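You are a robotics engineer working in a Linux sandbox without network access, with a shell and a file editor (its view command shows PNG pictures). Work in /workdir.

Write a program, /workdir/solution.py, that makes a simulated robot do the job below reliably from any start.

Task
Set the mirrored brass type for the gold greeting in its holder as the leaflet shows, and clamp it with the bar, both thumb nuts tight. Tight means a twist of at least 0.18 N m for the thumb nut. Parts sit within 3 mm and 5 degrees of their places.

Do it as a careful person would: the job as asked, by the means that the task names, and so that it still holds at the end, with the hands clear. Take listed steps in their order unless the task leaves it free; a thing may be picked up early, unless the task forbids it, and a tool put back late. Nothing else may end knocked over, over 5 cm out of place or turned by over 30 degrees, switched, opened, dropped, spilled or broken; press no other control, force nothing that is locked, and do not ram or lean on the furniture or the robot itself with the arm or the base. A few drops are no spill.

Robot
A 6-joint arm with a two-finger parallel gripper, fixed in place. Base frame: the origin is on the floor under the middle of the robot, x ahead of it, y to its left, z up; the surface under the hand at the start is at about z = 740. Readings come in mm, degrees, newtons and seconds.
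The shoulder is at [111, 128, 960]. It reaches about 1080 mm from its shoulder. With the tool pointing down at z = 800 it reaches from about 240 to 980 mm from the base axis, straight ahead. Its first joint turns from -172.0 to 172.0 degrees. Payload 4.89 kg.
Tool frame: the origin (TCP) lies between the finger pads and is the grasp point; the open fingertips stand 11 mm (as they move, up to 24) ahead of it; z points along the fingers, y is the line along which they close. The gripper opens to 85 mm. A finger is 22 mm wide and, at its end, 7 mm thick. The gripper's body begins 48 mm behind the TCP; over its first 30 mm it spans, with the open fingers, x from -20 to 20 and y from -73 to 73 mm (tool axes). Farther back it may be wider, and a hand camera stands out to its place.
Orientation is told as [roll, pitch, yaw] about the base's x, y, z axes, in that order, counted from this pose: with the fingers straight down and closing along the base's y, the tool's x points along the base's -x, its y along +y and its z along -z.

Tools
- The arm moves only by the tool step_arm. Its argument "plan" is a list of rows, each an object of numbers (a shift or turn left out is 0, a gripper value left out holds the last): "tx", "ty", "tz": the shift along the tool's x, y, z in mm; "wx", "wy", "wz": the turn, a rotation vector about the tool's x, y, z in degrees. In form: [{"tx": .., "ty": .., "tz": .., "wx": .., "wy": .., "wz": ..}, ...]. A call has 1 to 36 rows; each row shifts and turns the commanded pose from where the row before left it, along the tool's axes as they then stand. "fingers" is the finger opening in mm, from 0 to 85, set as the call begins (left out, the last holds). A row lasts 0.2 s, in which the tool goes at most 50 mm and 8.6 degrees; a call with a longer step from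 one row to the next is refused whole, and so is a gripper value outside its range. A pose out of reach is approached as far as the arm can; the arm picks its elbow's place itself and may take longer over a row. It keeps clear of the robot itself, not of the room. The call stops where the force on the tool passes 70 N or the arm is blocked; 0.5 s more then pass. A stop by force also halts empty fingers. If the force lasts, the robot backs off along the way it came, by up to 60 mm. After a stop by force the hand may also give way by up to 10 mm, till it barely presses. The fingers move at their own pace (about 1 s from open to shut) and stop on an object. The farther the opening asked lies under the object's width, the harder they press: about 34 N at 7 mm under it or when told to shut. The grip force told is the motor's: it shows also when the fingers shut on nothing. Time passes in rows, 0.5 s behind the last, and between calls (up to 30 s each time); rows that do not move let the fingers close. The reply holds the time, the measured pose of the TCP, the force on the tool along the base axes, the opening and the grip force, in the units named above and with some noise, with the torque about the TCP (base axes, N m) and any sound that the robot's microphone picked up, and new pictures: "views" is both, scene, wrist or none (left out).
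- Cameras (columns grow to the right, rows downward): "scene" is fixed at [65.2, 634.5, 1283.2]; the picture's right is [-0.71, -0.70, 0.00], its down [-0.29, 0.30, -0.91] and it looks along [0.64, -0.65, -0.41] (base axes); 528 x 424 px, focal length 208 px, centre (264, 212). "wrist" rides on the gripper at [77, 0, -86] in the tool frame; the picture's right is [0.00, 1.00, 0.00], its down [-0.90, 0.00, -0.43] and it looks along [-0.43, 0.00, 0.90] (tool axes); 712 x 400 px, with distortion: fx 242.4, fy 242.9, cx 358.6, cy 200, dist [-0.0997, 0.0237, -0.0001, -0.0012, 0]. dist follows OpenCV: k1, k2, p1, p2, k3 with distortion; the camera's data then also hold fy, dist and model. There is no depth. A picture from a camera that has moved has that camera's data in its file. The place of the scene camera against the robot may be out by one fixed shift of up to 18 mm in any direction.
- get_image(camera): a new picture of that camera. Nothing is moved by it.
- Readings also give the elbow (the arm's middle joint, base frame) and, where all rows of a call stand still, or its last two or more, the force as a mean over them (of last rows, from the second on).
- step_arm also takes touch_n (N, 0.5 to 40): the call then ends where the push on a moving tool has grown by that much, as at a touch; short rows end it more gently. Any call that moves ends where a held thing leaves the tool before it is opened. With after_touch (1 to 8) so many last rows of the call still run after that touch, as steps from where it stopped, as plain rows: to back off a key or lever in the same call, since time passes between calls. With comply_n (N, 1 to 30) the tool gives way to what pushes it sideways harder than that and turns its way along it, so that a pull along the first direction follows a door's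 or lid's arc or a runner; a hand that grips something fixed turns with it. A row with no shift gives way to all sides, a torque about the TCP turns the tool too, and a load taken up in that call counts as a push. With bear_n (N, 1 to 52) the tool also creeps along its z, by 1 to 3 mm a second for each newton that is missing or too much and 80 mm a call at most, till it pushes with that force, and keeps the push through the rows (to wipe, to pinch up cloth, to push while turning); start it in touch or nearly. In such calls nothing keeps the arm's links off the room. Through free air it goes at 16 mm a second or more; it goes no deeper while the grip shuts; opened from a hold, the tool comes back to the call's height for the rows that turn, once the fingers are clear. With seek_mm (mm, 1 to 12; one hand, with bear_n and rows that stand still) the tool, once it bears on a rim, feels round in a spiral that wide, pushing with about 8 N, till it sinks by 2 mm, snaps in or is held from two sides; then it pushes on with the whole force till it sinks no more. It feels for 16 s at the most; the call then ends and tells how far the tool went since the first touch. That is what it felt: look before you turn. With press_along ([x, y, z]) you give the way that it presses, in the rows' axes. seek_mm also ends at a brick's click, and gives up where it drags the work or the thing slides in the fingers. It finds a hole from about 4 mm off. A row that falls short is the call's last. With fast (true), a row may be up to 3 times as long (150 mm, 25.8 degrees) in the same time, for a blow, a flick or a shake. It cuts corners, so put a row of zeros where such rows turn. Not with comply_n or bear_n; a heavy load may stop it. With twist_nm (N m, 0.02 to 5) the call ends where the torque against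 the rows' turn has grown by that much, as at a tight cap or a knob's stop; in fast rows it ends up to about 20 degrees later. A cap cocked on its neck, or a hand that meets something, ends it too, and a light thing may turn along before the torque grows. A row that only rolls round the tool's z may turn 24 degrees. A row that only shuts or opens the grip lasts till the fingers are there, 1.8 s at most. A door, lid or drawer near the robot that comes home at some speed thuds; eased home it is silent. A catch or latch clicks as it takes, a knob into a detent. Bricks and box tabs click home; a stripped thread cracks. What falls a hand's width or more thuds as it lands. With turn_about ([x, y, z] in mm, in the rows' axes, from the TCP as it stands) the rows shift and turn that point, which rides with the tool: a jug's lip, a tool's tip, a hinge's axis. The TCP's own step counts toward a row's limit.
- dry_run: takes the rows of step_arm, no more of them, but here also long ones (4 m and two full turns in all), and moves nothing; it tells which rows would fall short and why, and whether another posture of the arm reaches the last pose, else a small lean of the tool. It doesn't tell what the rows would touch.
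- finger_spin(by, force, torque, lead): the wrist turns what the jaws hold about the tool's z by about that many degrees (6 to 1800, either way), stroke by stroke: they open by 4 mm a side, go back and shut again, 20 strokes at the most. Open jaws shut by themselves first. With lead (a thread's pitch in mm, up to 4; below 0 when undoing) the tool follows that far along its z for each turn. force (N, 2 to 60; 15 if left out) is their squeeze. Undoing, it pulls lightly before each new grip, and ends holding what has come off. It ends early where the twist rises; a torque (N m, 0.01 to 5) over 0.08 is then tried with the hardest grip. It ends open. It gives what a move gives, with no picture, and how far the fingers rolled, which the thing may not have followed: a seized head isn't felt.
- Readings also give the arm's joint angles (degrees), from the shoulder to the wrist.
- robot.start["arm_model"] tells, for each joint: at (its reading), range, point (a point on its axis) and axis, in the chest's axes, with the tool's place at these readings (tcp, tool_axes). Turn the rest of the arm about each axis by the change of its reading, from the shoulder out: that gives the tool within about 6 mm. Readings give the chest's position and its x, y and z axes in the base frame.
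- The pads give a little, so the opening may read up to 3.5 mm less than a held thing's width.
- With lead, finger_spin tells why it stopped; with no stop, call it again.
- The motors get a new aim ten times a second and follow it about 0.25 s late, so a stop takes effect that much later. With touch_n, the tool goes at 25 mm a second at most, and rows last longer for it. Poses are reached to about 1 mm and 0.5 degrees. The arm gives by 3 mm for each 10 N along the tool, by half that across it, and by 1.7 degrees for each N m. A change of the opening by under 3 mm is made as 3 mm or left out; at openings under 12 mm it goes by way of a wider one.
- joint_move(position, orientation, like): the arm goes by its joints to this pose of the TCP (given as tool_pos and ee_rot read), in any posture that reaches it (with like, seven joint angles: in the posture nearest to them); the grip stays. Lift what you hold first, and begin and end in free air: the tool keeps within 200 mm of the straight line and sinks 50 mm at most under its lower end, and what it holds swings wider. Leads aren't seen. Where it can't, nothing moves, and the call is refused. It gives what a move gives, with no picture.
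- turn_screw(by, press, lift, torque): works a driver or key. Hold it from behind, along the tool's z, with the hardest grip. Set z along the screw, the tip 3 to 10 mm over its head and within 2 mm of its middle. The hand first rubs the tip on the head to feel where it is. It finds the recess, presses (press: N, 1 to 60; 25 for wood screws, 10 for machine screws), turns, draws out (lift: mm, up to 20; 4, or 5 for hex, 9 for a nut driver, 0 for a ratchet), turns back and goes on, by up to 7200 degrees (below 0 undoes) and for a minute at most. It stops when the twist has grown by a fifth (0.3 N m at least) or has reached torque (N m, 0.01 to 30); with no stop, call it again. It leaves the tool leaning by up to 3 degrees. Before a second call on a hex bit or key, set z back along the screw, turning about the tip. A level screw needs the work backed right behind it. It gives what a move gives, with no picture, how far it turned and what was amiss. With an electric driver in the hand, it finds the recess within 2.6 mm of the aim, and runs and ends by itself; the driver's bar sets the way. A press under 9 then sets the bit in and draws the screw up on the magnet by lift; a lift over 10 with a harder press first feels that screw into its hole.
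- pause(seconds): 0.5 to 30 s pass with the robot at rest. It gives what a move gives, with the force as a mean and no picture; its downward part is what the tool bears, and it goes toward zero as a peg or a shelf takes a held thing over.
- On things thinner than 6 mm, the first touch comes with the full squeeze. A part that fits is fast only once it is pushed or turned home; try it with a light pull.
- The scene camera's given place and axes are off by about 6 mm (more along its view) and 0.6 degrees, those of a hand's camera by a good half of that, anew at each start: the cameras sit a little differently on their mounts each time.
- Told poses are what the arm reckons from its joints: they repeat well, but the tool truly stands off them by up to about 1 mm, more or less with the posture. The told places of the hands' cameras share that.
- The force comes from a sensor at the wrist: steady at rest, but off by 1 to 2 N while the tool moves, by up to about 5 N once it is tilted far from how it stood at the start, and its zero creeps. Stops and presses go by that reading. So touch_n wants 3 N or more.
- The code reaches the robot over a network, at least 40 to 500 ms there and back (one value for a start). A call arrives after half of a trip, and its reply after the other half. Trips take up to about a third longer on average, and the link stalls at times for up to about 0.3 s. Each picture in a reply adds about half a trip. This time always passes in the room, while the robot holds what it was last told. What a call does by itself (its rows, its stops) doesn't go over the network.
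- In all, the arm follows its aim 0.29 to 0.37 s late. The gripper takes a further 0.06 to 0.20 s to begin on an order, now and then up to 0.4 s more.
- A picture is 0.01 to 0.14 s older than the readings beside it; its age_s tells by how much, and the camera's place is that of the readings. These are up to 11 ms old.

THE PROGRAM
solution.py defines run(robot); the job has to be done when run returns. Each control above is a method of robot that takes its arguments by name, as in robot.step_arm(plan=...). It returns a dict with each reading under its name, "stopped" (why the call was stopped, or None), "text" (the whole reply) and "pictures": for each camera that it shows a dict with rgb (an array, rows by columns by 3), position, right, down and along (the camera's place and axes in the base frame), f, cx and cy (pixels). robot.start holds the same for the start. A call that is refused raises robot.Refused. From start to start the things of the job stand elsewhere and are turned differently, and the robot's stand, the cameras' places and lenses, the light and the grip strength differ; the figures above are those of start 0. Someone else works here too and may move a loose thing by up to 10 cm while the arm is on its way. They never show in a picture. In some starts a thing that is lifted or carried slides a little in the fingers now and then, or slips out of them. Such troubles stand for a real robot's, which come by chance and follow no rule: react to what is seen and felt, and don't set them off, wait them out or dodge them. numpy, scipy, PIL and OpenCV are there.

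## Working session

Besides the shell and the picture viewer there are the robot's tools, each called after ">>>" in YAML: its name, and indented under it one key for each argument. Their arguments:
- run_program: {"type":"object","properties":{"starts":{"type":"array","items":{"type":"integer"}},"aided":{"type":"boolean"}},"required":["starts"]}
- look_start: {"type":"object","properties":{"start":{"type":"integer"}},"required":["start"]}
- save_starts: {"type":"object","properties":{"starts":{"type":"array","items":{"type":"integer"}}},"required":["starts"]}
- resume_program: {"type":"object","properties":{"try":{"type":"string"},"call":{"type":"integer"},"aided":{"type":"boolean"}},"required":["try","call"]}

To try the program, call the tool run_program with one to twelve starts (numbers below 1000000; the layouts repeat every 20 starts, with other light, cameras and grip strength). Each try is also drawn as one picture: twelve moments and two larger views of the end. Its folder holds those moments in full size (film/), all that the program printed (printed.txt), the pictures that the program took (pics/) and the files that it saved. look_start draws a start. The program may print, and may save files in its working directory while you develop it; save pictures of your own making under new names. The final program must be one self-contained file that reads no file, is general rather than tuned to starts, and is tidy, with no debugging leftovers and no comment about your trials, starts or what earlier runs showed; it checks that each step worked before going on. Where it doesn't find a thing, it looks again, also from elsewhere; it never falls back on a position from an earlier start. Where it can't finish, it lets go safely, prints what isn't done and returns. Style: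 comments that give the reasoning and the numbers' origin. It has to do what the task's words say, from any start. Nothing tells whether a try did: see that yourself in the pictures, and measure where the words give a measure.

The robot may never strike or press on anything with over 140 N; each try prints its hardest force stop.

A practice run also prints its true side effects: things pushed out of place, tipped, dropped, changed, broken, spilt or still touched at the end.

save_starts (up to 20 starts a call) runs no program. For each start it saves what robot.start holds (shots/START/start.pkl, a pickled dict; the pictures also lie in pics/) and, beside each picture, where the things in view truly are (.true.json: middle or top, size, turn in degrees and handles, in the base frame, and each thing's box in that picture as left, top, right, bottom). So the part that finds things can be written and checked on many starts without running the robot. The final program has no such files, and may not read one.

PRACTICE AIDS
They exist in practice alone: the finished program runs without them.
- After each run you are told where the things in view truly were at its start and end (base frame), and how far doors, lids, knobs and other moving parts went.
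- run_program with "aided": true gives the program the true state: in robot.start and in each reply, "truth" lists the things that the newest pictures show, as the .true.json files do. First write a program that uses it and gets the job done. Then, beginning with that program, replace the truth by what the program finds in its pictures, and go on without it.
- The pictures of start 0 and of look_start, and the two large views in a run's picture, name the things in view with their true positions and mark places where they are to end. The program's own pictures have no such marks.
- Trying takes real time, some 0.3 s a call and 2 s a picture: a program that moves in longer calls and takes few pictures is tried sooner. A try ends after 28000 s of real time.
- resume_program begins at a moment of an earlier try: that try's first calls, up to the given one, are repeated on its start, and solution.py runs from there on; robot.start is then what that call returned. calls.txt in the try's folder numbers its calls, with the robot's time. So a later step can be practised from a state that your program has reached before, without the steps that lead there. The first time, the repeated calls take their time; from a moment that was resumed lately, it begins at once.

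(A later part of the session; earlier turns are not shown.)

```bash
cd /workdir/dev && cat p7_scout.py
```

```text
# ---------------------------------------------------------------------------------------
# Looking for things
# ---------------------------------------------------------------------------------------
FAR, NEAR = 400.0, 200.0            # camera distances for an overview and for a close look


class Scout(Scene):
    """Finds the things with the wrist camera."""

    def __init__(self, robot):
        super().__init__(robot)
        self.first_pictures = robot.start['pictures']
        self.bench = None           # its colour in the wrist camera
        self.survey_views = []
        self.last_seen = {}         # the poses that things had before they went missing

    def snap(self):
        view = self.arm.view()
        view.tones = Tones(view, bench_colour(view) if self.bench is None else self.bench)
        return view

    def look(self, point, distance, turn=0.0, lean=0.0):
        """Views of the point: one, or none if there is no place to see it from."""
        tool = self.viewpoint(np.asarray(point, float), distance, turn, lean)
        if tool is None:
            return []
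        self.travel(tool, look=True)
        return [self.snap()]

    def screens(self):
        """The leaflet has brass type printed on it, which must not be taken for the real."""
        return SHAPES['leaflet'].solids(self.poses['leaflet']) if 'leaflet' in self.poses else []

    def glyphs(self, view, stand=POCKET_FLOOR):
        """The glyphs of blocks that stand about that high over the bench."""
        return find_glyphs(view, BENCH + stand + FACE, self.screens())

    def overviews(self, *first):
        """Overviews of the points given, then of more and more of the bench round the first."""
        grid = [carry(flat(0, 0, BENCH, bearing), (radius, 0, 0))
                for radius in (480, 780) for bearing in range(-60, 121, 20)]
        grid.sort(key=lambda p: np.linalg.norm(p - first[0]))
        for point in [*first, *grid[:10]]:
            yield from self.look(point, FAR)

    # -- the survey at the start ----------------------------------------------------------

    def find_tray(self, *first):
        """The tray's pose follows from the glyphs that stand in their pockets."""
        for view in self.overviews(*first):
            glyphs = self.glyphs(view)
            pockets = np.array([(*POCKET[name], 0) for name in glyphs]).reshape(-1, 3)
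            places = np.array([pose[:3, 3] for pose in glyphs.values()]).reshape(-1, 3) * (1, 1, 0)
            best = []
            for name, pose in glyphs.items():
                tray = flat(*pose[:2, 3], 0, yaw_of(pose)) @ flat(*-np.array(POCKET[name]), 0)
                agree = np.flatnonzero(np.linalg.norm(carry(tray, pockets) - places, axis=1) < 14)
                best = max(best, agree, key=len)
            if len(best) >= 5:
                a, b = (p[best] - p[best].mean(axis=0) for p in (pockets, places))
                tray = flat(0, 0, BENCH, np.degrees(np.arctan2(np.cross(a, b)[:, 2].sum(), np.sum(a * b))))
                tray = shifted(tray, (places[best] - carry(tray, pockets[best])).mean(axis=0) * (1, 1, 0))
                self.poses = {'tray': tray}
                self.bench = bench_colour(view)
                self.note_blocks(view, {n: pose for n, pose in glyphs.items() if apart(pose, tray) < 150})
                return view
        raise GiveUp('the tray of type was not found')

    def calibrate(self):
        """Find how the camera sits on the hand: it is off its told place by up to 7 mm.

        Only the right mount keeps the glyphs in their pockets, at their known height, while
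        the hand turns, leans, rises and sinks over the tray. True if such a mount was found."""
        tray = self.poses['tray']
        centre = carry(tray, UP * (POCKET_FLOOR + FACE))
        names = [n for n in WIDTH if n in self.poses and self.in_pocket(self.poses[n]) == POCKET[n]]
        pockets = np.array([(*POCKET[n], POCKET_FLOOR + FACE) for n in names])
        sightings = []
        viewpoints = (230, 0, 22), (330, -95, 0), (220, -45, -15), (320, 45, -15), (210, 95, 0)
        for distance, turn, lean in viewpoints:
            for view in self.look(centre, distance, turn, lean):
                glyphs = self.glyphs(view)
                seen = [n for n in names if n in glyphs]
                if seen:
                    pixels = np.array([view.project(carry(glyphs[n], UP * FACE)) for n in seen])
                    sightings.append((view, [names.index(n) for n in seen], pixels))
        # How far off may be: the mount, the tray's pose, and each block in its pocket.
        slack = np.r_[[6] * 3, [1] * 3, 10, 10, 0.5, 3, [0.5] * 2 * len(names)]

        def misses(x):
            faces = carry(tray @ flat(*x[6:10]), pockets + np.c_[x[10:].reshape(-1, 2), np.zeros(len(names))])
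            pixels = [(view.mounted(x[:6]).project(faces[which]) - seen).ravel()
                      for view, which, seen in sightings]
            return np.concatenate([*pixels, 0.3 * x / slack])           # pixels scatter by 0.3

        if len(sightings) < 4:
            return False
        x = least_squares(misses, 0 * slack, loss='soft_l1', f_scale=0.4).x
        self.arm.mount = x[:6]
        return np.percentile(np.abs(misses(x)[:-len(x)]), 85) < 0.8

    def survey(self):
        views = [self.arm.view(), View(self.first_pictures['scene'])]
        tones = [Tones(view, bench_colour(view)) for view in views]
        guess, _ = find_rectangle(views, [t.brown for t in tones], [t.bench for t in tones],
                                  (350, 150, BENCH + TRAY_TOP), 800, (TRAY, TRAY), 8, 24)
        self.find_tray(guess[:3, 3])
        for _ in range(3):
            calibrated = self.calibrate()
            views = [self.find_tray(self.poses['tray'][:3, 3])]
            if calibrated:
                break
        else:
            raise GiveUp('the camera could not be calibrated')
        # Type is set from the tray toward its +x side, so the rest is first looked for there.
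        tray = self.poses['tray']
        places = self.overviews(carry(tray, (300, 0, 0)), carry(tray, (600, 0, 0)))
        for view in places:
            views.append(view)
            if len(views) >= 3 and self.find_boards(views):
                break
        else:
            raise GiveUp('the holder or the board with the bar was not found')
        # With the rows begun at the end nearer the robot, the wrist works amid its range.
        holder = self.poses['holder']
        self.poses['holder'] = nearest_turn(holder, flat(0, 0, 0, bearing_of(-holder[:, 3])), 2)
        leaflet, score = find_leaflet(views, holder[:3, 3], 550)
        if score > 0.35:
            self.poses['leaflet'] = leaflet
        self.survey_views = views
        for view in views:
            self.note_blocks(view, self.glyphs(view), *self.poses)
        # All are found before any is touched, so that the hand knows what to keep clear of.
        for name in ('bar', *NUTS, *ROWS[0][1], *ROWS[1][1]):
            if name not in self.poses:
                self.last_seen[name] = self.poses['tray' if name in WIDTH else 'rest board']
                self.search(name, views)

    def find_boards(self, views, names=('holder', 'rest board')):
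        """The two grey plates, told apart by their size. True if those named were found."""
        found = {}
        for name in names:
            length, width, thick = SHAPES[name].boxes[0][1] * (2, 2, 1)
            centre = np.mean([v.tool[:3, 3] for v in views], axis=0) * (1, 1, 0) + UP * (BENCH + thick)
            # The other plate is much like it, and so is blanked out where it is known.
            others = self.solids(name, *WIDTH, 'bar', *NUTS)
            others += [solid for other, pose in found.items() for solid in SHAPES[other].solids(pose)]
            grey = [v.tones.grey * (1 - painted(outlines(v, others), v.tones.grey.shape)) for v in views]
            pose, score = find_rectangle(views, grey, [v.tones.bench for v in views],
                                         centre, 250 + 90 * len(views), (length, width))
            pose, share = fit(SHAPES[name], raised(pose, -thick), views,
                              (8, 8, 0, 0, 0, 4), (7, 5, 3, 2, 1.5))
            if score < 0.45 or share < 0.3:
                return False
            found[name] = pose
        if 'rest board' in found:
            def wood(pose):
                points = carry(pose, [[(x, y, 19) for x in (-52, -8) for y in (-70, 70)]])
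                return top_view(views, [v.tones.brown for v in views], points, 0.0).mean()

            found['rest board'] = max((found['rest board'] @ flat(0, 0, 0, a) for a in (0, 180)), key=wood)
        self.poses.update(found)
        return True

    def follow_holder(self, view):
        """Bring the holder's pose up to date from a close view, and with it all that is set in it.
        False if it had to be searched for, which takes the hand elsewhere."""
        before = self.poses['holder']
        solids = self.solids('holder') + self.held_solids()
        pose, share = best_fit(SHAPES['holder'], [before], [view], (5, 5, 1.5, 0, 0, 2), solids)
        pose = flat(*pose[:2, 3], BENCH, yaw_of(pose))
        if share < 0.5:
            views = []
            for view in self.overviews(before[:3, 3]):
                views.append(view)
                if self.find_boards(views, ['holder']):
                    break
            else:
                raise GiveUp('the holder was not found again')
            pose = nearest_turn(self.poses['holder'], before, 2)
        self.poses['holder'] = pose
        for name in self.done:
            self.poses[name] = pose @ between(before, self.poses[name])
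        return share >= 0.5

    # -- loose parts ----------------------------------------------------------------------

    def in_pocket(self, pose):
        """The middle of the pocket in which a block at this pose stands, or None."""
        for place in POCKET.values():
            if np.linalg.norm(local(self.poses['tray'], pose[:3, 3])[:2] - place) < 8:
                return place
        return None

    def stood(self, pose, view):
        """A block's pose as one view gives it, set down along the line of sight."""
        pixel = view.project(carry(pose, UP * FACE))
        z = BENCH + POCKET_FLOOR
        for _ in range(2):
            pose = flat(*view.on_level(pixel, z + FACE)[:2], z, yaw_of(pose))
            z = BENCH + POCKET_FLOOR if self.in_pocket(pose) else self.ground(pose[:3, 3])
        return flat(*view.on_level(pixel, z + FACE)[:2], z, yaw_of(pose))

    def as_before(self, name, pose, ways):
        """Of the turns at which a block looks alike, the one that it had, or has in the tray."""
        return nearest_turn(pose, {**self.last_seen, **self.poses}.get(name, self.poses['tray']), ways)

    def note_blocks(self, view, glyphs, *but):
        """Take note of the blocks that are new, or are clearly not where they were."""
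        for name in glyphs.keys() - {self.held, *self.done, *but}:
            pose = self.as_before(name, self.stood(glyphs[name], view), ALIKE.get(name, 1))
            if self.in_pocket(pose) and abs(yaw_of(between(self.poses['tray'], pose))) < 20:
                pose = flat(*pose[:3, 3], yaw_of(self.poses['tray']))
            # A half hidden glyph may pass for another, so a place that is taken stays so.
            if all(apart(pose, known) > 10 for other, known in self.poses.items() if other in WIDTH):
                self.poses[name] = pose

    def hiding(self, name):
        """The solids that hide a thing's edges. Those of the bar are also lost against the
        dark faces of the set type, as if a box stood over that."""
        over_type = (self.poses['holder'], box(2 * CHANNEL_END, 2 * CHANNEL_SIDE, (0, 70)))
        return self.solids(name) + [over_type] * (name == 'bar' and bool(self.done))

    def mistaken(self, name, pose, views):
        """Whether the glyph at this pose reads as another's in more of the views than as this
        block's. Edges alone do not tell: all those of the L are in the E too."""
        if name not in WIDTH:
            return False
        read = [other for view in views for other, found in self.glyphs(view, pose[2, 3] - BENCH).items()
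                if np.linalg.norm(found[:3, 3] - pose[:3, 3]) < 8]
        return 2 * read.count(name) < len(read)

    def confirm(self, name, view):
        """Refine a thing's pose in a close view; False if it is not there."""
        pose = self.poses[name]
        # One view cannot tell the height of the bar, and need not for what lies flat.
        slack = 4 * sliding(pose) if tilt_of(pose) < 0.1 or name == 'bar' else (2, 2, 2, 2, 2, 2)
        # The star looks the same at each fifth of a turn, and the O much the same at any
        # turn, so there the block has to tell.
        turns = {'star': (0, 72, -72, 144, -144), 'O': (0, 6, -6, 12, -12)}.get(name, (0,))
        starts = [pose @ flat(0, 0, 0, turn) for turn in turns]
        pose, share = best_fit(SHAPES[name], starts, [view], slack, self.hiding(name))
        # In a shadow, or dark on dark, half the edges may not show; then the colour has to bear
        # the rest out. The dark face round a glyph takes up to half of a block's votes.
        total, cast = covered([view], [self.votes(name, view)], SHAPES[name].solids(pose))
        coloured = total > (0.1 if name in WIDTH else 0.7) * cast
        fits = share > 0.55 or (share > 0.3 and coloured and apart(pose, self.poses[name]) < 2.5)
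        if fits and not self.mistaken(name, pose, [view]):
            self.poses[name] = pose
            return True
        # What a search has found again in the same place is there, however badly it shows from here.
        return name in self.last_seen and apart(self.last_seen[name], self.poses[name]) < 2

    def lose(self, name):
        self.last_seen[name] = self.poses.pop(name)
        self.done = [other for other in self.done if other != name]

    def votes(self, name, view):
        """Where the view shows the thing's material, leaving out the known things made of the like."""
        if name == 'bar':
            return unexplained(view, view.tones.dark, self.solids(name, *BOARDS, 'leaflet'))
        rests = SHAPES['rest board'].solids(self.poses['rest board'])[1:]
        return unexplained(view, view.tones.brass, self.solids(name, *BOARDS, 'leaflet', 'bar') + rests)

    def likely_spots(self, name, view):
        """Places in an overview where the thing may be, the likeliest first."""
        near = self.last_seen[name][:3, 3]
        if name == 'bar':
            pose, score = find_bar([view], near, 350)
            return [pose[:3, 3]] * (score > 0.3)
        glyphs = self.glyphs(view)
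        self.note_blocks(view, glyphs, name)
        mask = cv2.morphologyEx(np.uint8(self.votes(name, view) > 0), cv2.MORPH_OPEN, np.ones((3, 3)))
        spots = [spot for spot, _ in blobs(view, mask, BENCH + 18, 200, 3500 if name in WIDTH else 1600)
                 if np.linalg.norm(spot - near) < 400 and view.sees(spot[None], self.screens())[0]]
        spots.sort(key=lambda spot: np.linalg.norm(spot - near))
        return [carry(self.stood(glyphs[name], view), UP * 16)] + spots if name in glyphs else spots

    def examine(self, name, spot):
        """Look at a spot from three sides. True if the thing is there, whichever way up."""
        shape = SHAPES[name]
        views = [view for turn in (-100, 0, 100) for view in self.look(spot, NEAR + shape.radius, turn)]
        if len(views) < 2:
            return False
        votes = [self.votes(name, view) for view in views]
        if name == 'bar':
            level = find_bar(views, spot, 80)[0]
            starts = [level @ frame((0, 0, z), spin((0, pitch, 0)) @ spin((roll, 0, 0)))
                      for z in range(-18, 31, 6) for pitch in range(-12, 13, 4) for roll in (0, 90)]
        else:
            middle = find_middle(views, votes, spot, shape.radius / 2)
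            tilts, yaws = (range(0, 181, 30), range(0, 180, 20)) if name in WIDTH else (range(0, 91, 15), [0])
            starts = [frame(middle, turn) for turn in all_ways_up(tilts, yaws)]
        # A block that shows its glyph is best started from that, at each turn at which it looks alike.
        ways = ALIKE.get(name, 1)
        stands = []
        if name in WIDTH:
            stands += [self.stood(seen[name], view) for view in views if name in (seen := self.glyphs(view))]
            stands += [seen[name] for view in views if name in (seen := self.glyphs(view, TYPE_TOP))]
        guesses = [pose @ flat(0, 0, 0, 360 * way / ways) for pose in stands for way in range(ways)]
        starts = [start @ frame(-shape.middle) for start in starts]
        pose, share, vote = find_pose(shape, views, votes, starts, guesses, self.hiding(name))
        if name == 'bar':
            # Its outline says little of how it is rolled, but it rests either flat or on edge.
            along, across = pose[:3, 0], unit(np.cross(UP, pose[:3, 0]))
            lying = frame(carry(pose, shape.middle), np.c_[along, across, np.cross(along, across)])
            guesses = [raised(lying, z) @ frame(turn=(roll, 0, 0)) @ frame(-shape.middle)
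                       for z in (-4, 0, 4) for roll in (0, 90)]
            pose, share = best_fit(shape, guesses, views, (4, 4, 4, 0, 3, 3), self.hiding(name))
        # The dark face round a glyph votes against its block, and a sheen against any thing,
        # so the better the edges agree, the less is asked of the colour.
        least_vote = (0.0 if name in WIDTH else 0.5) - 0.3 * (share > 0.7)
        if share < (0.35 if vote > 0.85 else 0.5) or vote < least_vote or self.mistaken(name, pose, views):
            return False
        # Bar and nuts look the same either way up; a nut is taken to lie much as it last did.
        if name not in WIDTH and pose[:3, 2] @ (UP + 2 * (name in NUTS) * self.last_seen[name][:3, 2]) < 0:
            pose = shape.turned_over(pose)
        if name in TWO_WAY:
            pose = self.as_before(name, pose, 2)
        # Most things lie flat on a known height; where that fits as well, it is the surer.
        righting = swing(pose[:3, :3] @ (sliding(pose)[3:] * np.sign(pose[2, :3])), UP)
        middle = carry(pose, shape.middle)
        level = min((shape.laid(spin(righting) @ pose[:3, :3], middle * (1, 1, 0) + UP * (BENCH + z))
                     for z in (0, POCKET_FLOOR, REST_BOARD[2], TRAY_TOP, REST_TOP, TYPE_TOP)),
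                    key=lambda p: np.linalg.norm(carry(p, shape.middle) - middle))
        level, level_share = fit(shape, level, views, 3 * sliding(level), solids=self.hiding(name))
        self.poses[name] = level if np.linalg.norm(righting) < 12 and level_share > share - 0.04 else pose
        return True

    def search(self, name, views=()):
        """Find a thing: in the views at hand, then in overviews round where it was last."""
        tried = []
        more_views = self.overviews(self.last_seen[name][:3, 3], self.poses['holder'][:3, 3])
        for view in itertools.chain(views[::-1], more_views):
            for spot in self.likely_spots(name, view)[:3]:
                if sum(np.linalg.norm(spot - other) < 25 for other in tried) < 2 and len(tried) < 14:
                    tried.append(spot)
                    if self.examine(name, spot):
                        return
        raise GiveUp(f'the {name} was not found')

    def free_spots(self, name):
        """Three points for a thing amid bare bench, in easy reach and not far from the holder."""
        step, holder = 10.0, self.poses['holder'][:3, 3]
        points = level_grid(holder, 500, step)
        bare = top_view(self.survey_views, [v.tones.bench for v in self.survey_views], points, 0.0)
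        room = step * cv2.distanceTransform(np.uint8(cv2.medianBlur(bare, 3) > 0.5), cv2.DIST_L2, 5)
        for solid in self.solids(name):
            room = np.minimum(room, box_distance(points, *solid))
        awkward = np.maximum(np.abs(np.hypot(points[..., 0], points[..., 1]) - 620) - 130, 0)
        score = np.minimum(room, 150) - 0.1 * np.linalg.norm(points - holder, axis=-1) - awkward
        spots = []
        for _ in range(3):
            spots.append(points.reshape(-1, 3)[score.argmax()])
            score[(np.linalg.norm(points - spots[-1], axis=-1) < 120) | (room < 50)] -= 1000
        return spots
```

```bash
cd /workdir/dev && cat p1_parts.py p6_scene.py
```

```text
"""Set the mirrored brass type for WITH LOVE in its holder and clamp it.

The leaflet's steps: star and W, then I, T, H in the upper row; L and O, then V, E, heart
in the lower row, each row filled from the right; the bar over the studs; two thumb nuts.

Everything is found with the wrist camera: roughly by colour and outline, then exactly by
fitting the edges of a model. Lengths are in mm and angles in degrees; a pose is a 4 x 4
matrix in the base frame. A part's own origin is the middle of its underside.
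"""
import copy
import functools
import itertools

import cv2
import numpy as np
from scipy.optimize import least_squares
from scipy.spatial.transform import Rotation

# ---------------------------------------------------------------------------------------
# The parts. Sizes were measured in close pictures with a calibrated camera.
# ---------------------------------------------------------------------------------------
BENCH = 740.0                       # height of the bench top, from the robot's description

WIDTH = {'star': 25, 'heart': 30, 'W': 36, 'V': 27, 'T': 26, 'O': 29, 'L': 21, 'K': 32,
         'I': 15, 'H': 28, 'E': 23, 'A': 31}            # in the order of the tray's pockets
FOOT, HEAD = 40.0, 28.0             # a block's length at its foot and at its head
SHOULDER, NECK, FACE = 8.0, 30.0, 32.0                  # tops of foot, head and raised glyph
ROWS = ((1, ('star', 'W', 'I', 'T', 'H')), (-1, ('L', 'O', 'V', 'E', 'heart')))
TWO_WAY = ('I', 'H', 'O')           # blocks that look the same after half a turn
ALIKE = {'star': 5, **dict.fromkeys(TWO_WAY, 2)}        # in how many turns a glyph looks the same

TRAY, TRAY_TOP, POCKET_FLOOR = 250.0, 12.0, 7.0
POCKET = {name: (90.0 - 60 * (i % 4), 82.0 * (i // 4 - 1)) for i, name in enumerate(WIDTH)}

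PLATE = (250.0, 104.0, 12.0)        # the holder's plate; the holder is the same end for end
CHANNEL_END, CHANNEL_SIDE, ROW_Y = 65.5, 43.0, 22.5     # inner faces of its walls; a row's middle
END_WALL_TOP, SIDE_WALL_TOP = 19.0, 21.0
STUD_X, STUD_TOP, COLLAR_TOP = 105.0, 40.0, 20.0
TYPE_TOP = PLATE[2] + FACE          # a block that slips out may come to stand on the set type

REST_BOARD = (150.0, 250.0, 9.0)    # the board on which bar and nuts are laid out
REST_TOP = 19.0                     # the height of the bar's two rests on it
BAR = (232.0, 15.0, 10.0)
NUTS = ('first nut', 'second nut')
NUT_RADIUS, NUT_HEIGHT = 13.0, 12.0
PITCH = 1.0                         # the studs are 6 mm thick: M6
LEAFLET, LEAFLET_LEAN = (420.0, 320.0), 31.0            # it stands leaning back


class GiveUp(Exception):
    """The job cannot be carried on; the text says why."""


class Setback(Exception):
    """A step did not work out, but it may at another go."""


# ---------------------------------------------------------------------------------------
# Poses
# ---------------------------------------------------------------------------------------
UP = np.array([0.0, 0.0, 1.0])


def spin(vector):
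    """Rotation matrix of a rotation vector in degrees."""
    return cv2.Rodrigues(np.radians(np.asarray(vector, float)))[0]


def spin_vector(matrix):
    return Rotation.from_matrix(matrix).as_rotvec(degrees=True)


def frame(position=(0, 0, 0), turn=(0, 0, 0)):
    """Pose from a position and a rotation matrix or vector."""
    pose = np.eye(4)
    pose[:3, :3] = turn if np.ndim(turn) == 2 else spin(turn)
    pose[:3, 3] = position
    return pose


def flat(x, y, z, yaw=0.0):
    return frame((x, y, z), (0, 0, yaw))


def shifted(pose, shift):
    """The pose moved along the base axes."""
    return frame(pose[:3, 3] + shift, pose[:3, :3])


def raised(pose, height):
    return shifted(pose, UP * height)


def carry(pose, points):
    return np.asarray(points, float) @ pose[:3, :3].T + pose[:3, 3]


def local(pose, points):
    return (np.asarray(points, float) - pose[:3, 3]) @ pose[:3, :3]


def between(a, b):
    """Pose b in the axes of pose a."""
    return np.linalg.inv(a) @ b


def apart(a, b):
    """Level distance between two poses."""
    return float(np.linalg.norm(a[:2, 3] - b[:2, 3]))


def bearing_of(vector):
    return float(np.degrees(np.arctan2(vector[1], vector[0])))


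def yaw_of(pose):
    return bearing_of(pose[:, 0])


def tilt_of(pose):
    return float(np.degrees(np.arccos(np.clip(pose[2, 2], -1, 1))))


def wrap(angle):
    return (angle + 180.0) % 360.0 - 180.0


def nearest_turn(pose, other, ways):
    """The pose turned about its z, by a whole share of a turn, to lie most like the other."""
    step = 360 / ways
    return pose @ flat(0, 0, 0, step * round(yaw_of(between(pose, other)) / step))


def unit(vector):
    return vector / (np.linalg.norm(vector, axis=-1, keepdims=True) + 1e-12)


def swing(start, end):
    """The shortest rotation vector that turns one unit vector into another."""
    axis = np.cross(start, end)
    return unit(axis) * np.degrees(np.arctan2(np.linalg.norm(axis), start @ end))


def box(x, y, z):
    """A box as its (low, high) corners; a single number is a size centred on the origin."""
    return np.array([sorted(s) if np.ndim(s) else (-s / 2, s / 2) for s in (x, y, z)], float).T


def corner_points(corners):
    return np.where(np.arange(8)[:, None] & (1, 2, 4), corners[1], corners[0])


def box_distance(points, pose, corners):
    """Distance of points from a box, below zero inside it."""
    p = local(pose, points)
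    out = np.maximum(corners[0] - p, p - corners[1])
    return np.linalg.norm(np.maximum(out, 0), axis=-1) + np.minimum(out.max(axis=-1), 0)


# ---------------------------------------------------------------------------------------
# The bench as it is known, and moving about over it
# ---------------------------------------------------------------------------------------
BOARDS = ('tray', 'holder', 'rest board')
CRUISE = BENCH + 60                 # clears all that lies about: a block on the tray is 52 high


class Scene:
    """Where the things are believed to be, and the room that they leave to the arm."""

    def __init__(self, robot):
        self.arm = Arm(robot)
        self.poses = {}
        self.held = None            # the name of the thing in the fingers
        self.in_hand = None         # its pose in the tool frame
        self.done = []              # the things that are in their places on the holder

    def solids(self, *but):
        return [solid for name, pose in self.poses.items() if name not in but
                for solid in SHAPES[name].solids(pose)]

    def held_solids(self):
        return SHAPES[self.held].solids(self.arm.pose @ self.in_hand) if self.held else []

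    def over(self, board, points):
        """Whether any of the points lies over this board."""
        if board not in self.poses:
            return False
        half = SHAPES[board].boxes[0][1, :2]
        return np.any(np.all(np.abs(local(self.poses[board], points)[..., :2]) < half, -1))

    def ground(self, point):
        """Height of the board or the bench under a point."""
        return BENCH + max(SHAPES[board].boxes[0][1, 2] * self.over(board, point) for board in BOARDS)

    def distance(self, points, *but, extra=0.0):
        """How near the points come to the bench or to a thing, up to 20 mm."""
        room = min(20.0, np.min(points[:, 2] - BENCH - extra))
        middle = points.mean(axis=0)
        spread = np.linalg.norm(points - middle, axis=1).max() + np.max(extra)
        for pose, corners in self.solids(*but):
            if box_distance(middle, pose, corners) < spread + room:
                room = min(room, np.min(box_distance(points, pose, corners) - extra))
        return float(room)

    def room(self, tool, gap, *but):
        """The clearance of hand, camera and wrist at this pose; far below 0 if out of reach."""
        joints = self.arm.solve(tool)
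        if joints is None:
            return -1000.0
        points, extra = hand_points(round(gap))
        wrist = self.arm.forward(joints)[2][4:]             # its joints are 130 mm thick
        return min(self.distance(carry(tool, points), *but, extra=extra),
                   self.distance(wrist, *but, extra=75.0))

    def lowest(self, tool, gap):
        """Height of the lowest point of the hand and of what it holds."""
        points = [hand_points(round(gap))[0]]
        if self.held:
            points.append(SHAPES[self.held].corners(self.in_hand))
        return carry(tool, np.vstack(points))[:, 2].min()

    def aloft(self, tool, gap):
        """The pose raised to where all that the arm carries is at cruising height."""
        return raised(tool, max(0.0, CRUISE - self.lowest(tool, gap)))

    def go(self, *targets, **options):
        """A move that is not meant to touch anything."""
        stopped = self.arm.move(*targets, **options)
        if stopped:
            raise Setback(stopped)

    def travel(self, target, gap=None, **options):
        """Go to a pose in free air: straight if that way is clear, else in an arch."""
        arm = self.arm
        if gap is not None:
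            options['fingers'] = float(gap)
        gap = max(arm.gap, gap or 0)
        start = self.aloft(arm.aim, gap)
        ways = [[start, target]]
        for rise in (30, 80, 150):
            top = max(start[2, 3], target[2, 3]) + rise
            ways.append([raised(start, rise), raised(target, rise), target])
            middle = arm.path(start, [target], 10)
            middle = middle[len(middle) // 2]
            inward = -unit(middle[:3, 3] * (1, 1, 0)) * rise
            ways.append([start, shifted(middle, inward + UP * (top - middle[2, 3])), target])

        def tightest(way):
            poses = arm.path(start, way, 40)
            return min(min(self.room(p, gap), self.lowest(p, gap) - CRUISE + 15) for p in poses)

        enough = min(8.0, self.room(start, gap), self.room(target, gap)) - 1
        way = next((w for w in ways if tightest(w) >= enough), None) or max(ways, key=tightest)
        self.go(*way[int(way[0][2, 3] < arm.aim[2, 3] + 1):], **options)

    def viewpoint(self, point, distance, turn=0.0, lean=0.0):
        """A pose from which the point lies mid-picture, above the fingers.

        At turn 0 the camera is on the robot's side of the hand; lean tips the fingers away
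        from the robot. Both are changed as little as reach and room allow."""
        outward = unit(point * (1, 1, 0))
        sight = CAMERA_AT + distance * spin((0, -18, 0)) @ UP
        changes = itertools.product((0, 15, -15, 30, -30, 50, -50, 80, -80), (0, 8, 16, 24, 32, 40, 50))
        for more_turn, more_lean in sorted(changes, key=lambda c: abs(c[0]) + 2 * c[1]):
            tool = tool_pose(point, bearing_of(point) + turn + more_turn,
                             np.cross(outward, UP) * (lean + more_lean))
            tool = self.aloft(tool @ frame(-sight), 85)
            if self.room(tool, 85) >= 15:
                return tool
        return None
```

```bash
cd /workdir/dev && cat p5_find.py; cat st2.py res.py cont.py dbg.py inject.py
```

```text
# ---------------------------------------------------------------------------------------
# Finding things by colour and outline
# ---------------------------------------------------------------------------------------
def ramp(value, low, high):
    return np.clip((value - low) / (high - low), 0, 1)


def level_grid(centre, half, step):
    """Points of a level square round the centre; x runs along the rows, y down the columns."""
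    ticks = np.arange(-round(half / step), round(half / step) + 1) * step
    x, y = np.meshgrid(ticks, ticks)
    return np.stack([x, y, 0 * x], -1) + centre


def log_colour(pixels):
    """Log of green, of red over green and of blue over green; the 6 tames grain in the dark."""
    red, green, blue = np.moveaxis(np.log(np.maximum(pixels, 0) + 6), -1, 0)
    return np.stack([green, red - green, blue - green], -1)


def bench_colour(view):
    """The bench is the greenest large thing within the arm's reach."""
    points = level_grid((400, 100, BENCH), 800, 16).reshape(-1, 3)
    points = points[view.sees(points) & (np.hypot(points[:, 0], points[:, 1]) < 1000)]
    colours = log_colour(view.sample(view.project(points)[None], cv2.blur(view.image, (3, 3)))[0])
    colours = colours[colours[:, 0] > np.median(colours[:, 0]) - 0.5]
    colours = colours[colours[:, 1] - colours[:, 2] < 0.35]         # leaves out brass and wood
    greenness = -colours[:, 1] - colours[:, 2]
    colour = np.median(colours[greenness >= np.percentile(greenness, 85)], axis=0)
    for _ in range(3):
        colour = np.median(colours[np.linalg.norm(colours[:, 1:] - colour[1:], axis=1) < 0.07], axis=0)
    return colour


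class Tones:
    """How much each pixel looks like each material, from 0 to 1.

    Taken against the bench, log colours hardly depend on the light: grey metal is 0.15 redder
    and 0.08 bluer, the tray 0.45 redder, a glyph 0.25 redder and 0.4 less blue, brass far
    less blue than that, and the bar about 0.5 darker."""

    def __init__(self, view, bench):
        light, red, blue = np.moveaxis(log_colour(view.image) - bench, -1, 0)
        _, soft_red, soft_blue = np.moveaxis(log_colour(cv2.blur(view.image, (3, 3))) - bench, -1, 0)
        self.bench = ramp(np.hypot(soft_red, 0.8 * soft_blue), 0.12, 0.06)
        if np.mean(self.bench > 0.9) > 0.03:
            light = light - np.median(light[self.bench > 0.9])
        self.bench *= ramp(light, -0.9, -0.6)
        self.brown = ramp(soft_red, 0.24, 0.32)
        neither = (1 - self.bench) * (1 - self.brown)
        self.grey = neither * ramp(soft_blue, -0.25, -0.15) * ramp(light, -0.4, -0.2)
        self.dark = ramp(light, -0.1, -0.35) * ramp(soft_blue, -0.02, 0.05) * (1 - self.brown)
        self.white = self.grey * ramp(light, 0.15, 0.35)
        pale = np.exp(light + np.minimum(blue + 0.5, 0))
        # In a glare a glyph's red and green are cut off at 255, so it is yellower than it looks.
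        _, g, b = np.moveaxis(view.image, -1, 0)
        blue = blue - 0.15 * cv2.dilate(ramp(g, 220, 235) * ramp(g - b, 15, 25), np.ones((5, 5)))
        self.glyph = pale * ramp(blue, -0.1, -0.25) * ramp(red - 0.5 * -blue, 0.3, 0.2)
        self.brass = np.maximum(ramp(blue, -0.2, -0.35) * ramp(blue + red, 0.1, -0.05),
                                cv2.dilate(ramp(self.glyph, 0.6, 0.9), np.ones((3, 3))))


def top_view(views, images, points, unseen):
    """The mean of the images, one for each view, over the points."""
    total, count = np.zeros(points.shape[:2], np.float32), np.zeros(points.shape[:2], np.float32)
    for view, image in zip(views, images):
        # Steep views are sharper and less misled by the height of things.
        weight = view.sees(points) * unit(view.eye - points)[..., 2] ** 4
        total += weight * view.sample(view.project(points), image.astype(np.float32))
        count += weight
    return np.where(count > 0, total / np.maximum(count, 1e-9), unseen).astype(np.float32)


def find_pattern(views, parts, centre, half, step, yaws):
    """The level pose within half of the centre at which a pattern fits best, and a score up to 1.

    Each part of the pattern is an image for each view, and a test that tells the points
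    (in the pattern's axes) at which those images should be bright."""
    size = 260                          # reaches past the corners of the largest pattern
    offsets = level_grid((0, 0, 0), size, step)
    kept = np.any([test(offsets[..., 0], offsets[..., 1]) for _, test in parts], axis=0)
    size = np.linalg.norm(offsets[kept], axis=-1).max()
    offsets, points = level_grid((0, 0, 0), size, step), level_grid(centre, half + size, step)
    # What is not seen counts half, so that a partly hidden thing still stands out.
    maps = [top_view(views, images, points, 0.5) for images, _ in parts]
    allowed = np.linalg.norm(points - centre, axis=-1) <= half
    best = (flat(*centre), 0.0)
    for yaw in yaws:
        x, y, _ = np.moveaxis(local(flat(0, 0, 0, yaw), offsets), -1, 0)
        score = allowed.astype(np.float32)
        for level, (_, test) in zip(maps, parts):
            kernel = test(x, y).astype(np.float32)
            score *= cv2.filter2D(level, -1, kernel / kernel.sum(), borderType=cv2.BORDER_CONSTANT)
        index = np.unravel_index(score.argmax(), score.shape)
        if score[index] > best[1]:
            best = (flat(*points[index], yaw), float(score[index]))
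    return best


def find_rectangle(views, inside, outside, centre, half, size, step=4.0, band=12.0):
    """A rectangle that is bright in the inside images, with a band round it that is bright
    in the outside ones."""
    def out(x, y):
        return np.maximum(np.abs(x) - size[0] / 2, np.abs(y) - size[1] / 2)

    parts = [(inside, lambda x, y: (out(x, y) < 0) & (out(x, y) > -2 * band)),
             (outside, lambda x, y: (out(x, y) > 0) & (out(x, y) < band))]
    yaws = np.arange(0, 90 if size[0] == size[1] else 180, np.degrees(3 * step / max(size)))
    return find_pattern(views, parts, centre, half, step, yaws)


def find_bar(views, near, half):
    """The middle of the bar, taken to lie level at the height of its rests."""
    dark = [view.tones.dark for view in views]
    centre = (near[0], near[1], BENCH + REST_TOP + BAR[2] / 2)
    return find_rectangle(views, dark, [1 - d for d in dark], centre, half, BAR[:2], 3, 9)


def find_leaflet(views, centre, half):
    """Its foot is a pale stripe with bare bench before it and beyond both ends."""
    end = LEAFLET[0] / 2
    pale, bare = [1 - v.tones.bench - v.tones.dark for v in views], [v.tones.bench for v in views]
    parts = [([v.tones.white for v in views], lambda x, y: (np.abs(x) < end) & (y > 0) & (y < 12)),
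             (pale, lambda x, y: (np.abs(x) < end) & (y > 0) & (y < 100)),
             (bare, lambda x, y: (np.abs(x) < end) & (y < 0) & (y > -18)),
             (bare, lambda x, y: (np.abs(np.abs(x) - end - 20) < 12) & (np.abs(y) < 12))]
    foot, score = find_pattern(views, parts, centre, half, 6.0, np.arange(0, 360, 2.5))
    return foot @ frame(turn=(-LEAFLET_LEAN, 0, 0)), score


@functools.cache
def glyph_templates():
    """Every glyph at every 5 degrees, round its centroid, at 1 mm a pixel."""
    keys, pictures = [], []
    for name in WIDTH:
        picture = cv2.GaussianBlur(glyph_picture(name).astype(np.float32), (0, 0), 0.9 * GLYPH_SCALE)
        centroid = np.argwhere(glyph_picture(name)).mean(axis=0)[::-1] / GLYPH_SCALE - 24
        for yaw in range(0, 360, 5):
            at = local(flat(0, 0, 0, yaw), level_grid((0, 0, 0), 21, 1))[..., :2] + centroid
            at = ((at + 24) * GLYPH_SCALE).astype(np.float32)
            pictures.append(cv2.remap(picture, at[..., 0], at[..., 1], cv2.INTER_LINEAR).ravel())
            keys.append((name, flat(0, 0, 0, yaw) @ flat(*-centroid, -FACE)))
    pictures = np.array(pictures)
    return keys, unit(pictures - pictures.mean(axis=1, keepdims=True))


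def blobs(view, mask, z, smallest, largest):
    """Patches of the mask whose area on the level z lies between the limits (mm^2):
    each one's centroid on that level, and its pixels."""
    count, labels, stats, centres = cv2.connectedComponentsWithStats(mask.astype(np.uint8))
    for label in range(1, count):
        if stats[label, 4] < 12:
            continue
        a, b, c = view.on_level(centres[label] + [(0, 0), (1, 0), (0, 1)], z)
        if smallest < stats[label, 4] * abs(np.cross(b - a, c - a)[2]) < largest and view.sees(a[None])[0]:
            patch = labels == label
            yield view.on_level(np.argwhere(patch)[:, ::-1], z).mean(axis=0), patch


def find_glyphs(view, z, screens=()):
    """Blocks that stand face up with their glyph at about the height z, as {name: pose}.
    What is seen against one of the screens (solids) is passed over."""
    keys, templates = glyph_templates()
    patches, found = [], {}
    # Against the palest spot in a wide window the brass shoulders drop out; in a narrow
    # one a shaded glyph stays in.
    for window in (25, 9):
        peak = cv2.dilate(view.tones.glyph, np.ones((window, window), np.uint8))
        patches += blobs(view, (view.tones.glyph > 0.6 * peak) & (peak > 0.8), z, 70, 650)
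    for centre, patch in patches:
        below = view.on_level(view.project(centre[None]), BENCH)
        screen_behind = view.sees(below)[0] and not view.sees(below, screens)[0]
        if screen_behind or not view.sees(centre[None], screens)[0]:
            continue
        picture = view.sample(view.project(level_grid(centre, 21, 1)), patch.astype(np.float32))
        picture = cv2.GaussianBlur(picture, (0, 0), 0.7).ravel()
        likeness = templates @ unit(picture - picture.mean())
        name, offset = keys[likeness.argmax()]
        if likeness.max() > max(0.75, found.get(name, (0,))[0] + 0.03):
            pose, share = fit(block_shape(name, False), flat(*centre) @ offset, [view],
                              (6, 6, 8, 0, 0, 5), (2.5, 2, 1.5))
            if share > 0.7:
                found[name] = (likeness.max(), pose)
    return {name: pose for name, (_, pose) in found.items()}


def outlines(view, solids):
    """The outline of each solid in the picture, in eighths of a pixel."""
    return [cv2.convexHull(np.int32(8 * view.project(carry(pose, corner_points(corners)))))
            for pose, corners in solids]


def painted(outline_list, shape, origin=(0, 0)):
    mask = np.zeros(shape, np.uint8)
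    for outline in outline_list:
        cv2.fillConvexPoly(mask, outline - 8 * np.int32(origin), 1, cv2.LINE_8, 3)
    return mask


def unexplained(view, image, solids):
    """An image of a material turned into votes: +1 for it, -1 against it, and 0 where the
    hand or a known solid is in the picture."""
    known = painted(outlines(view, [*view.hand[:-1], *solids]), image.shape)
    return ((2 * image - 1) * (1 - cv2.dilate(known, np.ones((3, 3))))).astype(np.float32)


def covered(views, votes, solids):
    """The sum of the votes inside the outline of the solids, and how many were cast there."""
    total = cast = 0.0
    for view, image in zip(views, votes):
        shapes = outlines(view, solids)
        pixels = np.vstack(shapes)[:, 0] // 8
        low, high = np.maximum(pixels.min(axis=0), 0), np.maximum(pixels.max(axis=0) + 2, 0)
        patch = image[low[1]:high[1], low[0]:high[0]]
        if patch.size:
            inside = patch[painted(shapes, patch.shape, low) > 0]
            total, cast = total + inside.sum(), cast + np.abs(inside).sum()
    return total, cast


def find_middle(views, votes, near, radius):
    """The point near the one given round which all views show the material within the radius."""
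    ticks = np.arange(-36, 37, 3.0)
    points = np.stack(np.meshgrid(ticks, ticks, np.arange(6, 66, 3.0)), -1).reshape(-1, len(ticks), 3)
    points += (near[0], near[1], BENCH)
    score = -np.linalg.norm(points - near, axis=-1) / 300
    for view, image in zip(views, votes):
        sigma = 0.7 * radius * view.focal[0] / np.linalg.norm(view.eye - near)
        score += view.sample(view.project(points), cv2.GaussianBlur(image, (0, 0), sigma))
    return points.reshape(-1, 3)[score.argmax()]


def all_ways_up(tilts, yaws):
    """Turns spread evenly over the directions of a thing's z axis, at each of the yaws."""
    return [spin((0, 0, bearing)) @ spin((tilt, 0, 0)) @ spin((0, 0, yaw)) for tilt in tilts for yaw in yaws
            for bearing in np.linspace(0, 360, max(1, round(12 * np.sin(np.radians(tilt)))), endpoint=False)]


def find_pose(shape, views, votes, starts, guesses, solids):
    """The pose of a thing that may lie any way up. The best of the starts are nudged till
    the outline covers the most votes; these and the guesses are then fitted to the edges.

    Returns the pose, its share of agreeing edge points, and its mean vote."""
    def cover(pose):
        return covered(views, votes, shape.solids(pose))[0]

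    def nudged(pose, mm):
        best = cover(pose)
        # Turns are taken about the middle, and move the farthest corner about as much.
        steps = np.eye(6) * np.repeat([mm, np.degrees(1.3 * mm / shape.radius)], 3)
        for _ in range(4):
            before = best
            for step in [*steps, *-steps]:
                moved = pose @ frame(shape.middle + step[:3], step[3:]) @ frame(-shape.middle)
                if (score := cover(moved)) > best:
                    pose, best = moved, score
            if best == before:
                break
        return pose

    poses = starts
    for mm, keep in ((4, 24), (2, 12), (1, 6)):
        poses = [nudged(p, mm) for p in sorted(poses, key=cover, reverse=True)[:keep]]
    # The outline is the same after half a turn; only a glyph tells the two apart.
    fits = [fit(shape, p @ flat(0, 0, 0, half), views, (3, 3, 3, 8, 8, 8), solids=solids)
            for p in poses for half in (0, 180)]
    fits += [best_fit(shape, [p], views, (4, 4, 6, 8, 8, 8), solids) for p in guesses]
    most = max(1.0, *(cover(p) for p in poses))
    pose = max(fits, key=lambda f: f[1] + cover(f[0]) / most)[0]
    pose, share = fit(shape, pose, views, (3, 3, 3, 12, 12, 12), solids=solids)
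    total, cast = covered(views, votes, shape.solids(pose))
    return pose, share, total / max(cast, 1.0)


# st2.py RUN START CALL : state at the last step begun at or before that call (numbers of log.txt); prints the call to resume at
import sys,glob,pickle
run,start,call=map(int,sys.argv[1:4])
d=sorted(glob.glob(f'/workdir/runs/{run:03d}_start{start}'))[0]
A=pickle.load(open(d+'/states.pkl','rb')); n=len(pickle.load(open(d+'/rec.pkl','rb')))-1
c=max(k for k in A if isinstance(k,int) and k<=call)
import re
total=max(int(m) for m in re.findall(r'^\s*(\d+)',open(d+'/calls.txt').read(),re.M))
key=f'{run}_{start}_{c}'
pickle.dump(dict(A[c],views=A['views'],start=A['start']),open(f'/workdir/dev/state_{key}.pkl','wb')); open('/workdir/dev/key.txt','w').write(key)
print(key,'resume at',c+total-n,A[c]['done'],A[c]['held'])

def load_job(robot,key):
    S=_pk.load(open(f'/workdir/dev/state_{key}.pkl','rb'))
    robot.start=dict(S['start'],**robot.start); robot.start.setdefault('pictures',{})
    j=Job(robot)
    for k in ('poses','last_seen','done','held','in_hand','bench'): setattr(j,k,S[k])
    j.screwed=S.get('screwed',set()); j.tight=S.get('tight',[])
    def obj(c,d):
        o=c.__new__(c); o.__dict__.update(d); return o
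    j.survey_views=[obj(View,dict(v,tones=obj(Tones,v['tones']))) for v in S['views']]
    j.grip=S['grip'] and obj(Grip,S['grip'])
    j.arm.mount,j.arm.aim,j.arm.doubt=S['mount'],S['aim'],S['doubt']
    return j
def _run(robot):
    j=load_job(robot,open('/workdir/dev/key.txt').read().strip())
    j.survey=lambda: None
    globals()['Job']=lambda r: j
    _run0(robot)


# ---- DEV ONLY ----
import pickle as _pk, time as _tm, sys as _sy, traceback as _tb
np.set_printoptions(precision=1, suppress=True, linewidth=200)
class _Rec:
    def __init__(s, robot):
        s.r = robot; s.start = robot.start; s.Refused = robot.Refused; s.log = [('start', {}, s._lite(robot.start))]
    def _lite(s, r):
        r = dict(r)
        if r.get('pictures'):
            r['pictures'] = {k: dict(p, rgb=cv2.imencode('.png', np.asarray(p['rgb']))[1]) for k, p in r['pictures'].items()}
        return r
    def __getattr__(s, n):
        f = getattr(s.r, n)
        def g(**k):
            r = f(**k); s.log.append((n, k, s._lite(r)))
            if r.get('stopped') and 'as much as was asked' not in r['stopped'] or n == 'finger_spin' or 'twist_nm' in k: D('   STOP', n, (r['stopped'] or '')[:70], r.get('fingers rolled', ''), k.get('twist_nm', ''), r['moment'][2], r['gripper_force'])
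            if r.get('sound') or r.get('sounds'): D('   SOUND', r.get('sound') or r.get('sounds'))
            return r
        return g
_run = _run0 = run
_lines = []
def D(*a):
    _lines.append(f'[{len(_R.log)-1 if "_R" in globals() else 0}] ' + ' '.join(f'{x:.2f}' if isinstance(x, float) else str(x) for x in a))
def _p6(p): return np.r_[p[:3, 3], spin_vector(p[:3, :3])]
_fit, _bf = fit, best_fit
def fit(shape, pose, views, slack, *a, **k):
    r = _fit(shape, pose, views, slack, *a, **k); who = _sy._getframe(1).f_code.co_name
    if who == '<genexpr>': who = _sy._getframe(2).f_code.co_name
    if who not in ('find_glyphs', 'find_pose', '<listcomp>', 'best_fit'):
        D('   fit', who, [n for n in SHAPES if SHAPES[n] is shape], _p6(between(pose, r[0])), r[1])
    return r
def best_fit(shape, poses, *a, **k):
    r = _bf(shape, poses, *a, **k); f = _sy._getframe(1); who = f.f_code.co_name
    if who not in ('find_pose', '<listcomp>') and not (who == 'sits' and f.f_back.f_code.co_name == 'review' and r[1] > 0.8 and np.linalg.norm(between(poses[0], r[0])[:3, 3]) < 1.6) and not (who == 'follow_holder' and r[1] > 0.7 and apart(poses[0], r[0]) < 1) and not (who == 'hover' and 'sunk' in f.f_locals and r[1] < f.f_locals['share'] + 0.08 and 'believed' in f.f_locals and poses[0] is not f.f_locals['believed']):
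        D('   fit', who, f.f_locals.get('name', ''), _p6(between(f.f_locals['believed'] if who == 'hover' else poses[0], r[0])), r[1])
    return r
_fp = find_pose
def find_pose(*a):
    r = _fp(*a); D('   find_pose', r[0][:3, 3], 'tilt', tilt_of(r[0]), 'yaw', yaw_of(r[0]), 'share', r[1], 'vote', r[2]); return r
def _wrap(cls, n):
    f = getattr(cls, n)
    def g(s, *a, **k):
        if n not in ('choose_grip', 'free_spots'): D(n, *[x for x in a if isinstance(x, (str, int)) or np.shape(x) == (3,) and isinstance(x, np.ndarray)], 't', float(s.arm.reply['t']))
        r = f(s, *a, **k)
        if n == 'choose_grip': D('  grip', _p6(r[0].pose)[:3], 'lean', lean_of(s.poses[a[0]] @ r[0].pose), r[1], r[2], 'at', s.poses[a[0]][:3, 3])
        if n == 'free_spots': D('  spot', *[x[:2] for x in r])
        return r
    setattr(cls, n, g)
for _n in ('set_block', 'fit_bar', 'run_nut_down', 'tighten_nut', 'search', 'examine', 'put_down', 'recover', 'review', 'slide_out', 'choose_grip', 'free_spots'): _wrap(Job, _n)
_ji = Job.__init__
def _init(s, r):
    global _J; _J = s; _ji(s, r)
Job.__init__ = _init
_ar = Arm.run
def _arun(s, poses, look=False, free=True, **o):
    r = _ar(s, poses, look, free, **o)
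    if ('touch_n' in o or 'bear_n' in o) and _J.held:
        p = _J.on_holder(); n = _J.held
        D('   seek' if 'bear_n' in o else '   feel', bool(r), p[:3, 3] - PLACES[n][:3, 3], 'yaw', yaw_of(p), 'F', s.force @ _J.poses['holder'][:3, :3], 'M', np.round(np.array(s.reply['moment']) @ _J.poses['holder'][:3, :3] * 10, 1), 'gap', float(s.gap))
    return r
Arm.run = _arun
_pr = print
def print(*a): D('!!', *a); _pr(f'[{len(_R.log)-1}]', *a)
def run(robot):
    global _R
    _R = _Rec(robot)
    try: _run(_R)
    except Exception: _pr(_tb.format_exc()[-900:]); D(_tb.format_exc())
    finally:
        _pk.dump(_R.log, open('rec.pkl', 'wb')); open('log.txt', 'w').write('\n'.join(_lines) + '\n')
_ST = {}
_ns = Job.next_step
def _next(s, attempt):
    def vw(v): d = dict(v.__dict__); d['tones'] = dict(d['tones'].__dict__); return d
    if not _ST: _ST['views'] = [vw(v) for v in s.survey_views]; _ST['start'] = {k: v for k, v in s.arm.robot.start.items() if k != 'pictures'}
    _ST[len(_R.log) - 1] = copy.deepcopy(dict(poses=s.poses, last_seen=s.last_seen, done=s.done, held=s.held, in_hand=s.in_hand, bench=s.bench, tight=s.tight, screwed=s.screwed,
        mount=s.arm.mount, aim=s.arm.aim, doubt=s.arm.doubt, grip=s.grip and dict(s.grip.__dict__)))
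    return _ns(s, attempt)
Job.next_step = _next
_run1 = run
def run(robot):
    try: _run1(robot)
    finally:
        for v in _ST.get('views', []):
            v['image'] = v['image'].astype(np.uint8); v['tones'] = {'bench': v['tones']['bench'].astype(np.float32)}
        _pk.dump(_ST, open('states.pkl', 'wb'))
_co = Job.carry_out
def _carry(s):
    try: return _co(s)
    except GiveUp: raise
    except Exception: _pr(_tb.format_exc()[-900:]); D(_tb.format_exc()); raise
Job.carry_out = _carry


# ---- DEV ONLY: the hand drops what it carries, to practise recovery ----
_rng = None; _drops = {}
_ar2 = Arm.run
def _drop_run(s, poses, look=False, free=True, **o):
    global _rng
    if _rng is None: _rng = np.random.default_rng(int(np.asarray(_R.start['pictures']['wrist']['rgb']).sum()))
    n = _J.held
    if n and not o and len(poses) >= 6 and _sy._getframe(3).f_code.co_name == 'travel' and _drops.get(n, 0) < 2 and _rng.random() < (0.3 if n in WIDTH else 0.45):
        _drops[n] = _drops.get(n, 0) + 1
        cut = int(len(poses) * _rng.random() ** 0.6 * 0.97)
        if cut and (r := _ar2(s, poses[:cut], False, False)): return r
        D('   DROP', n, s.pose[:3, 3])
        jolt = spin(_rng.normal(0, 3, 3) * (1, 1, 0.5))
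        nxt = [frame(p[:3, 3], (jolt if i == 1 else np.eye(3)) @ p[:3, :3]) for i, p in enumerate((poses[cut:cut + 3] + poses[-1:] * 3)[:3])]
        nxt = [p for a, b in zip([s.aim] + nxt, nxt) for p in s.line(a, b, 45)]
        _ar2(s, nxt, False, False, fingers=float(s.gap + 5))
        s.set_fingers(0)
        return 'dropped'
    return _ar2(s, poses, look, free, **o)
Arm.run = _drop_run
_pr0 = _pr
def print(*a):
    D('!!', *a)
    if 'dropped' not in a[0] and 'left the tool' not in a[0]: _pr(f'[{len(_R.log)-1}]', *a, sum(_drops.values()) if 'Setback' not in a[0] else '')
```

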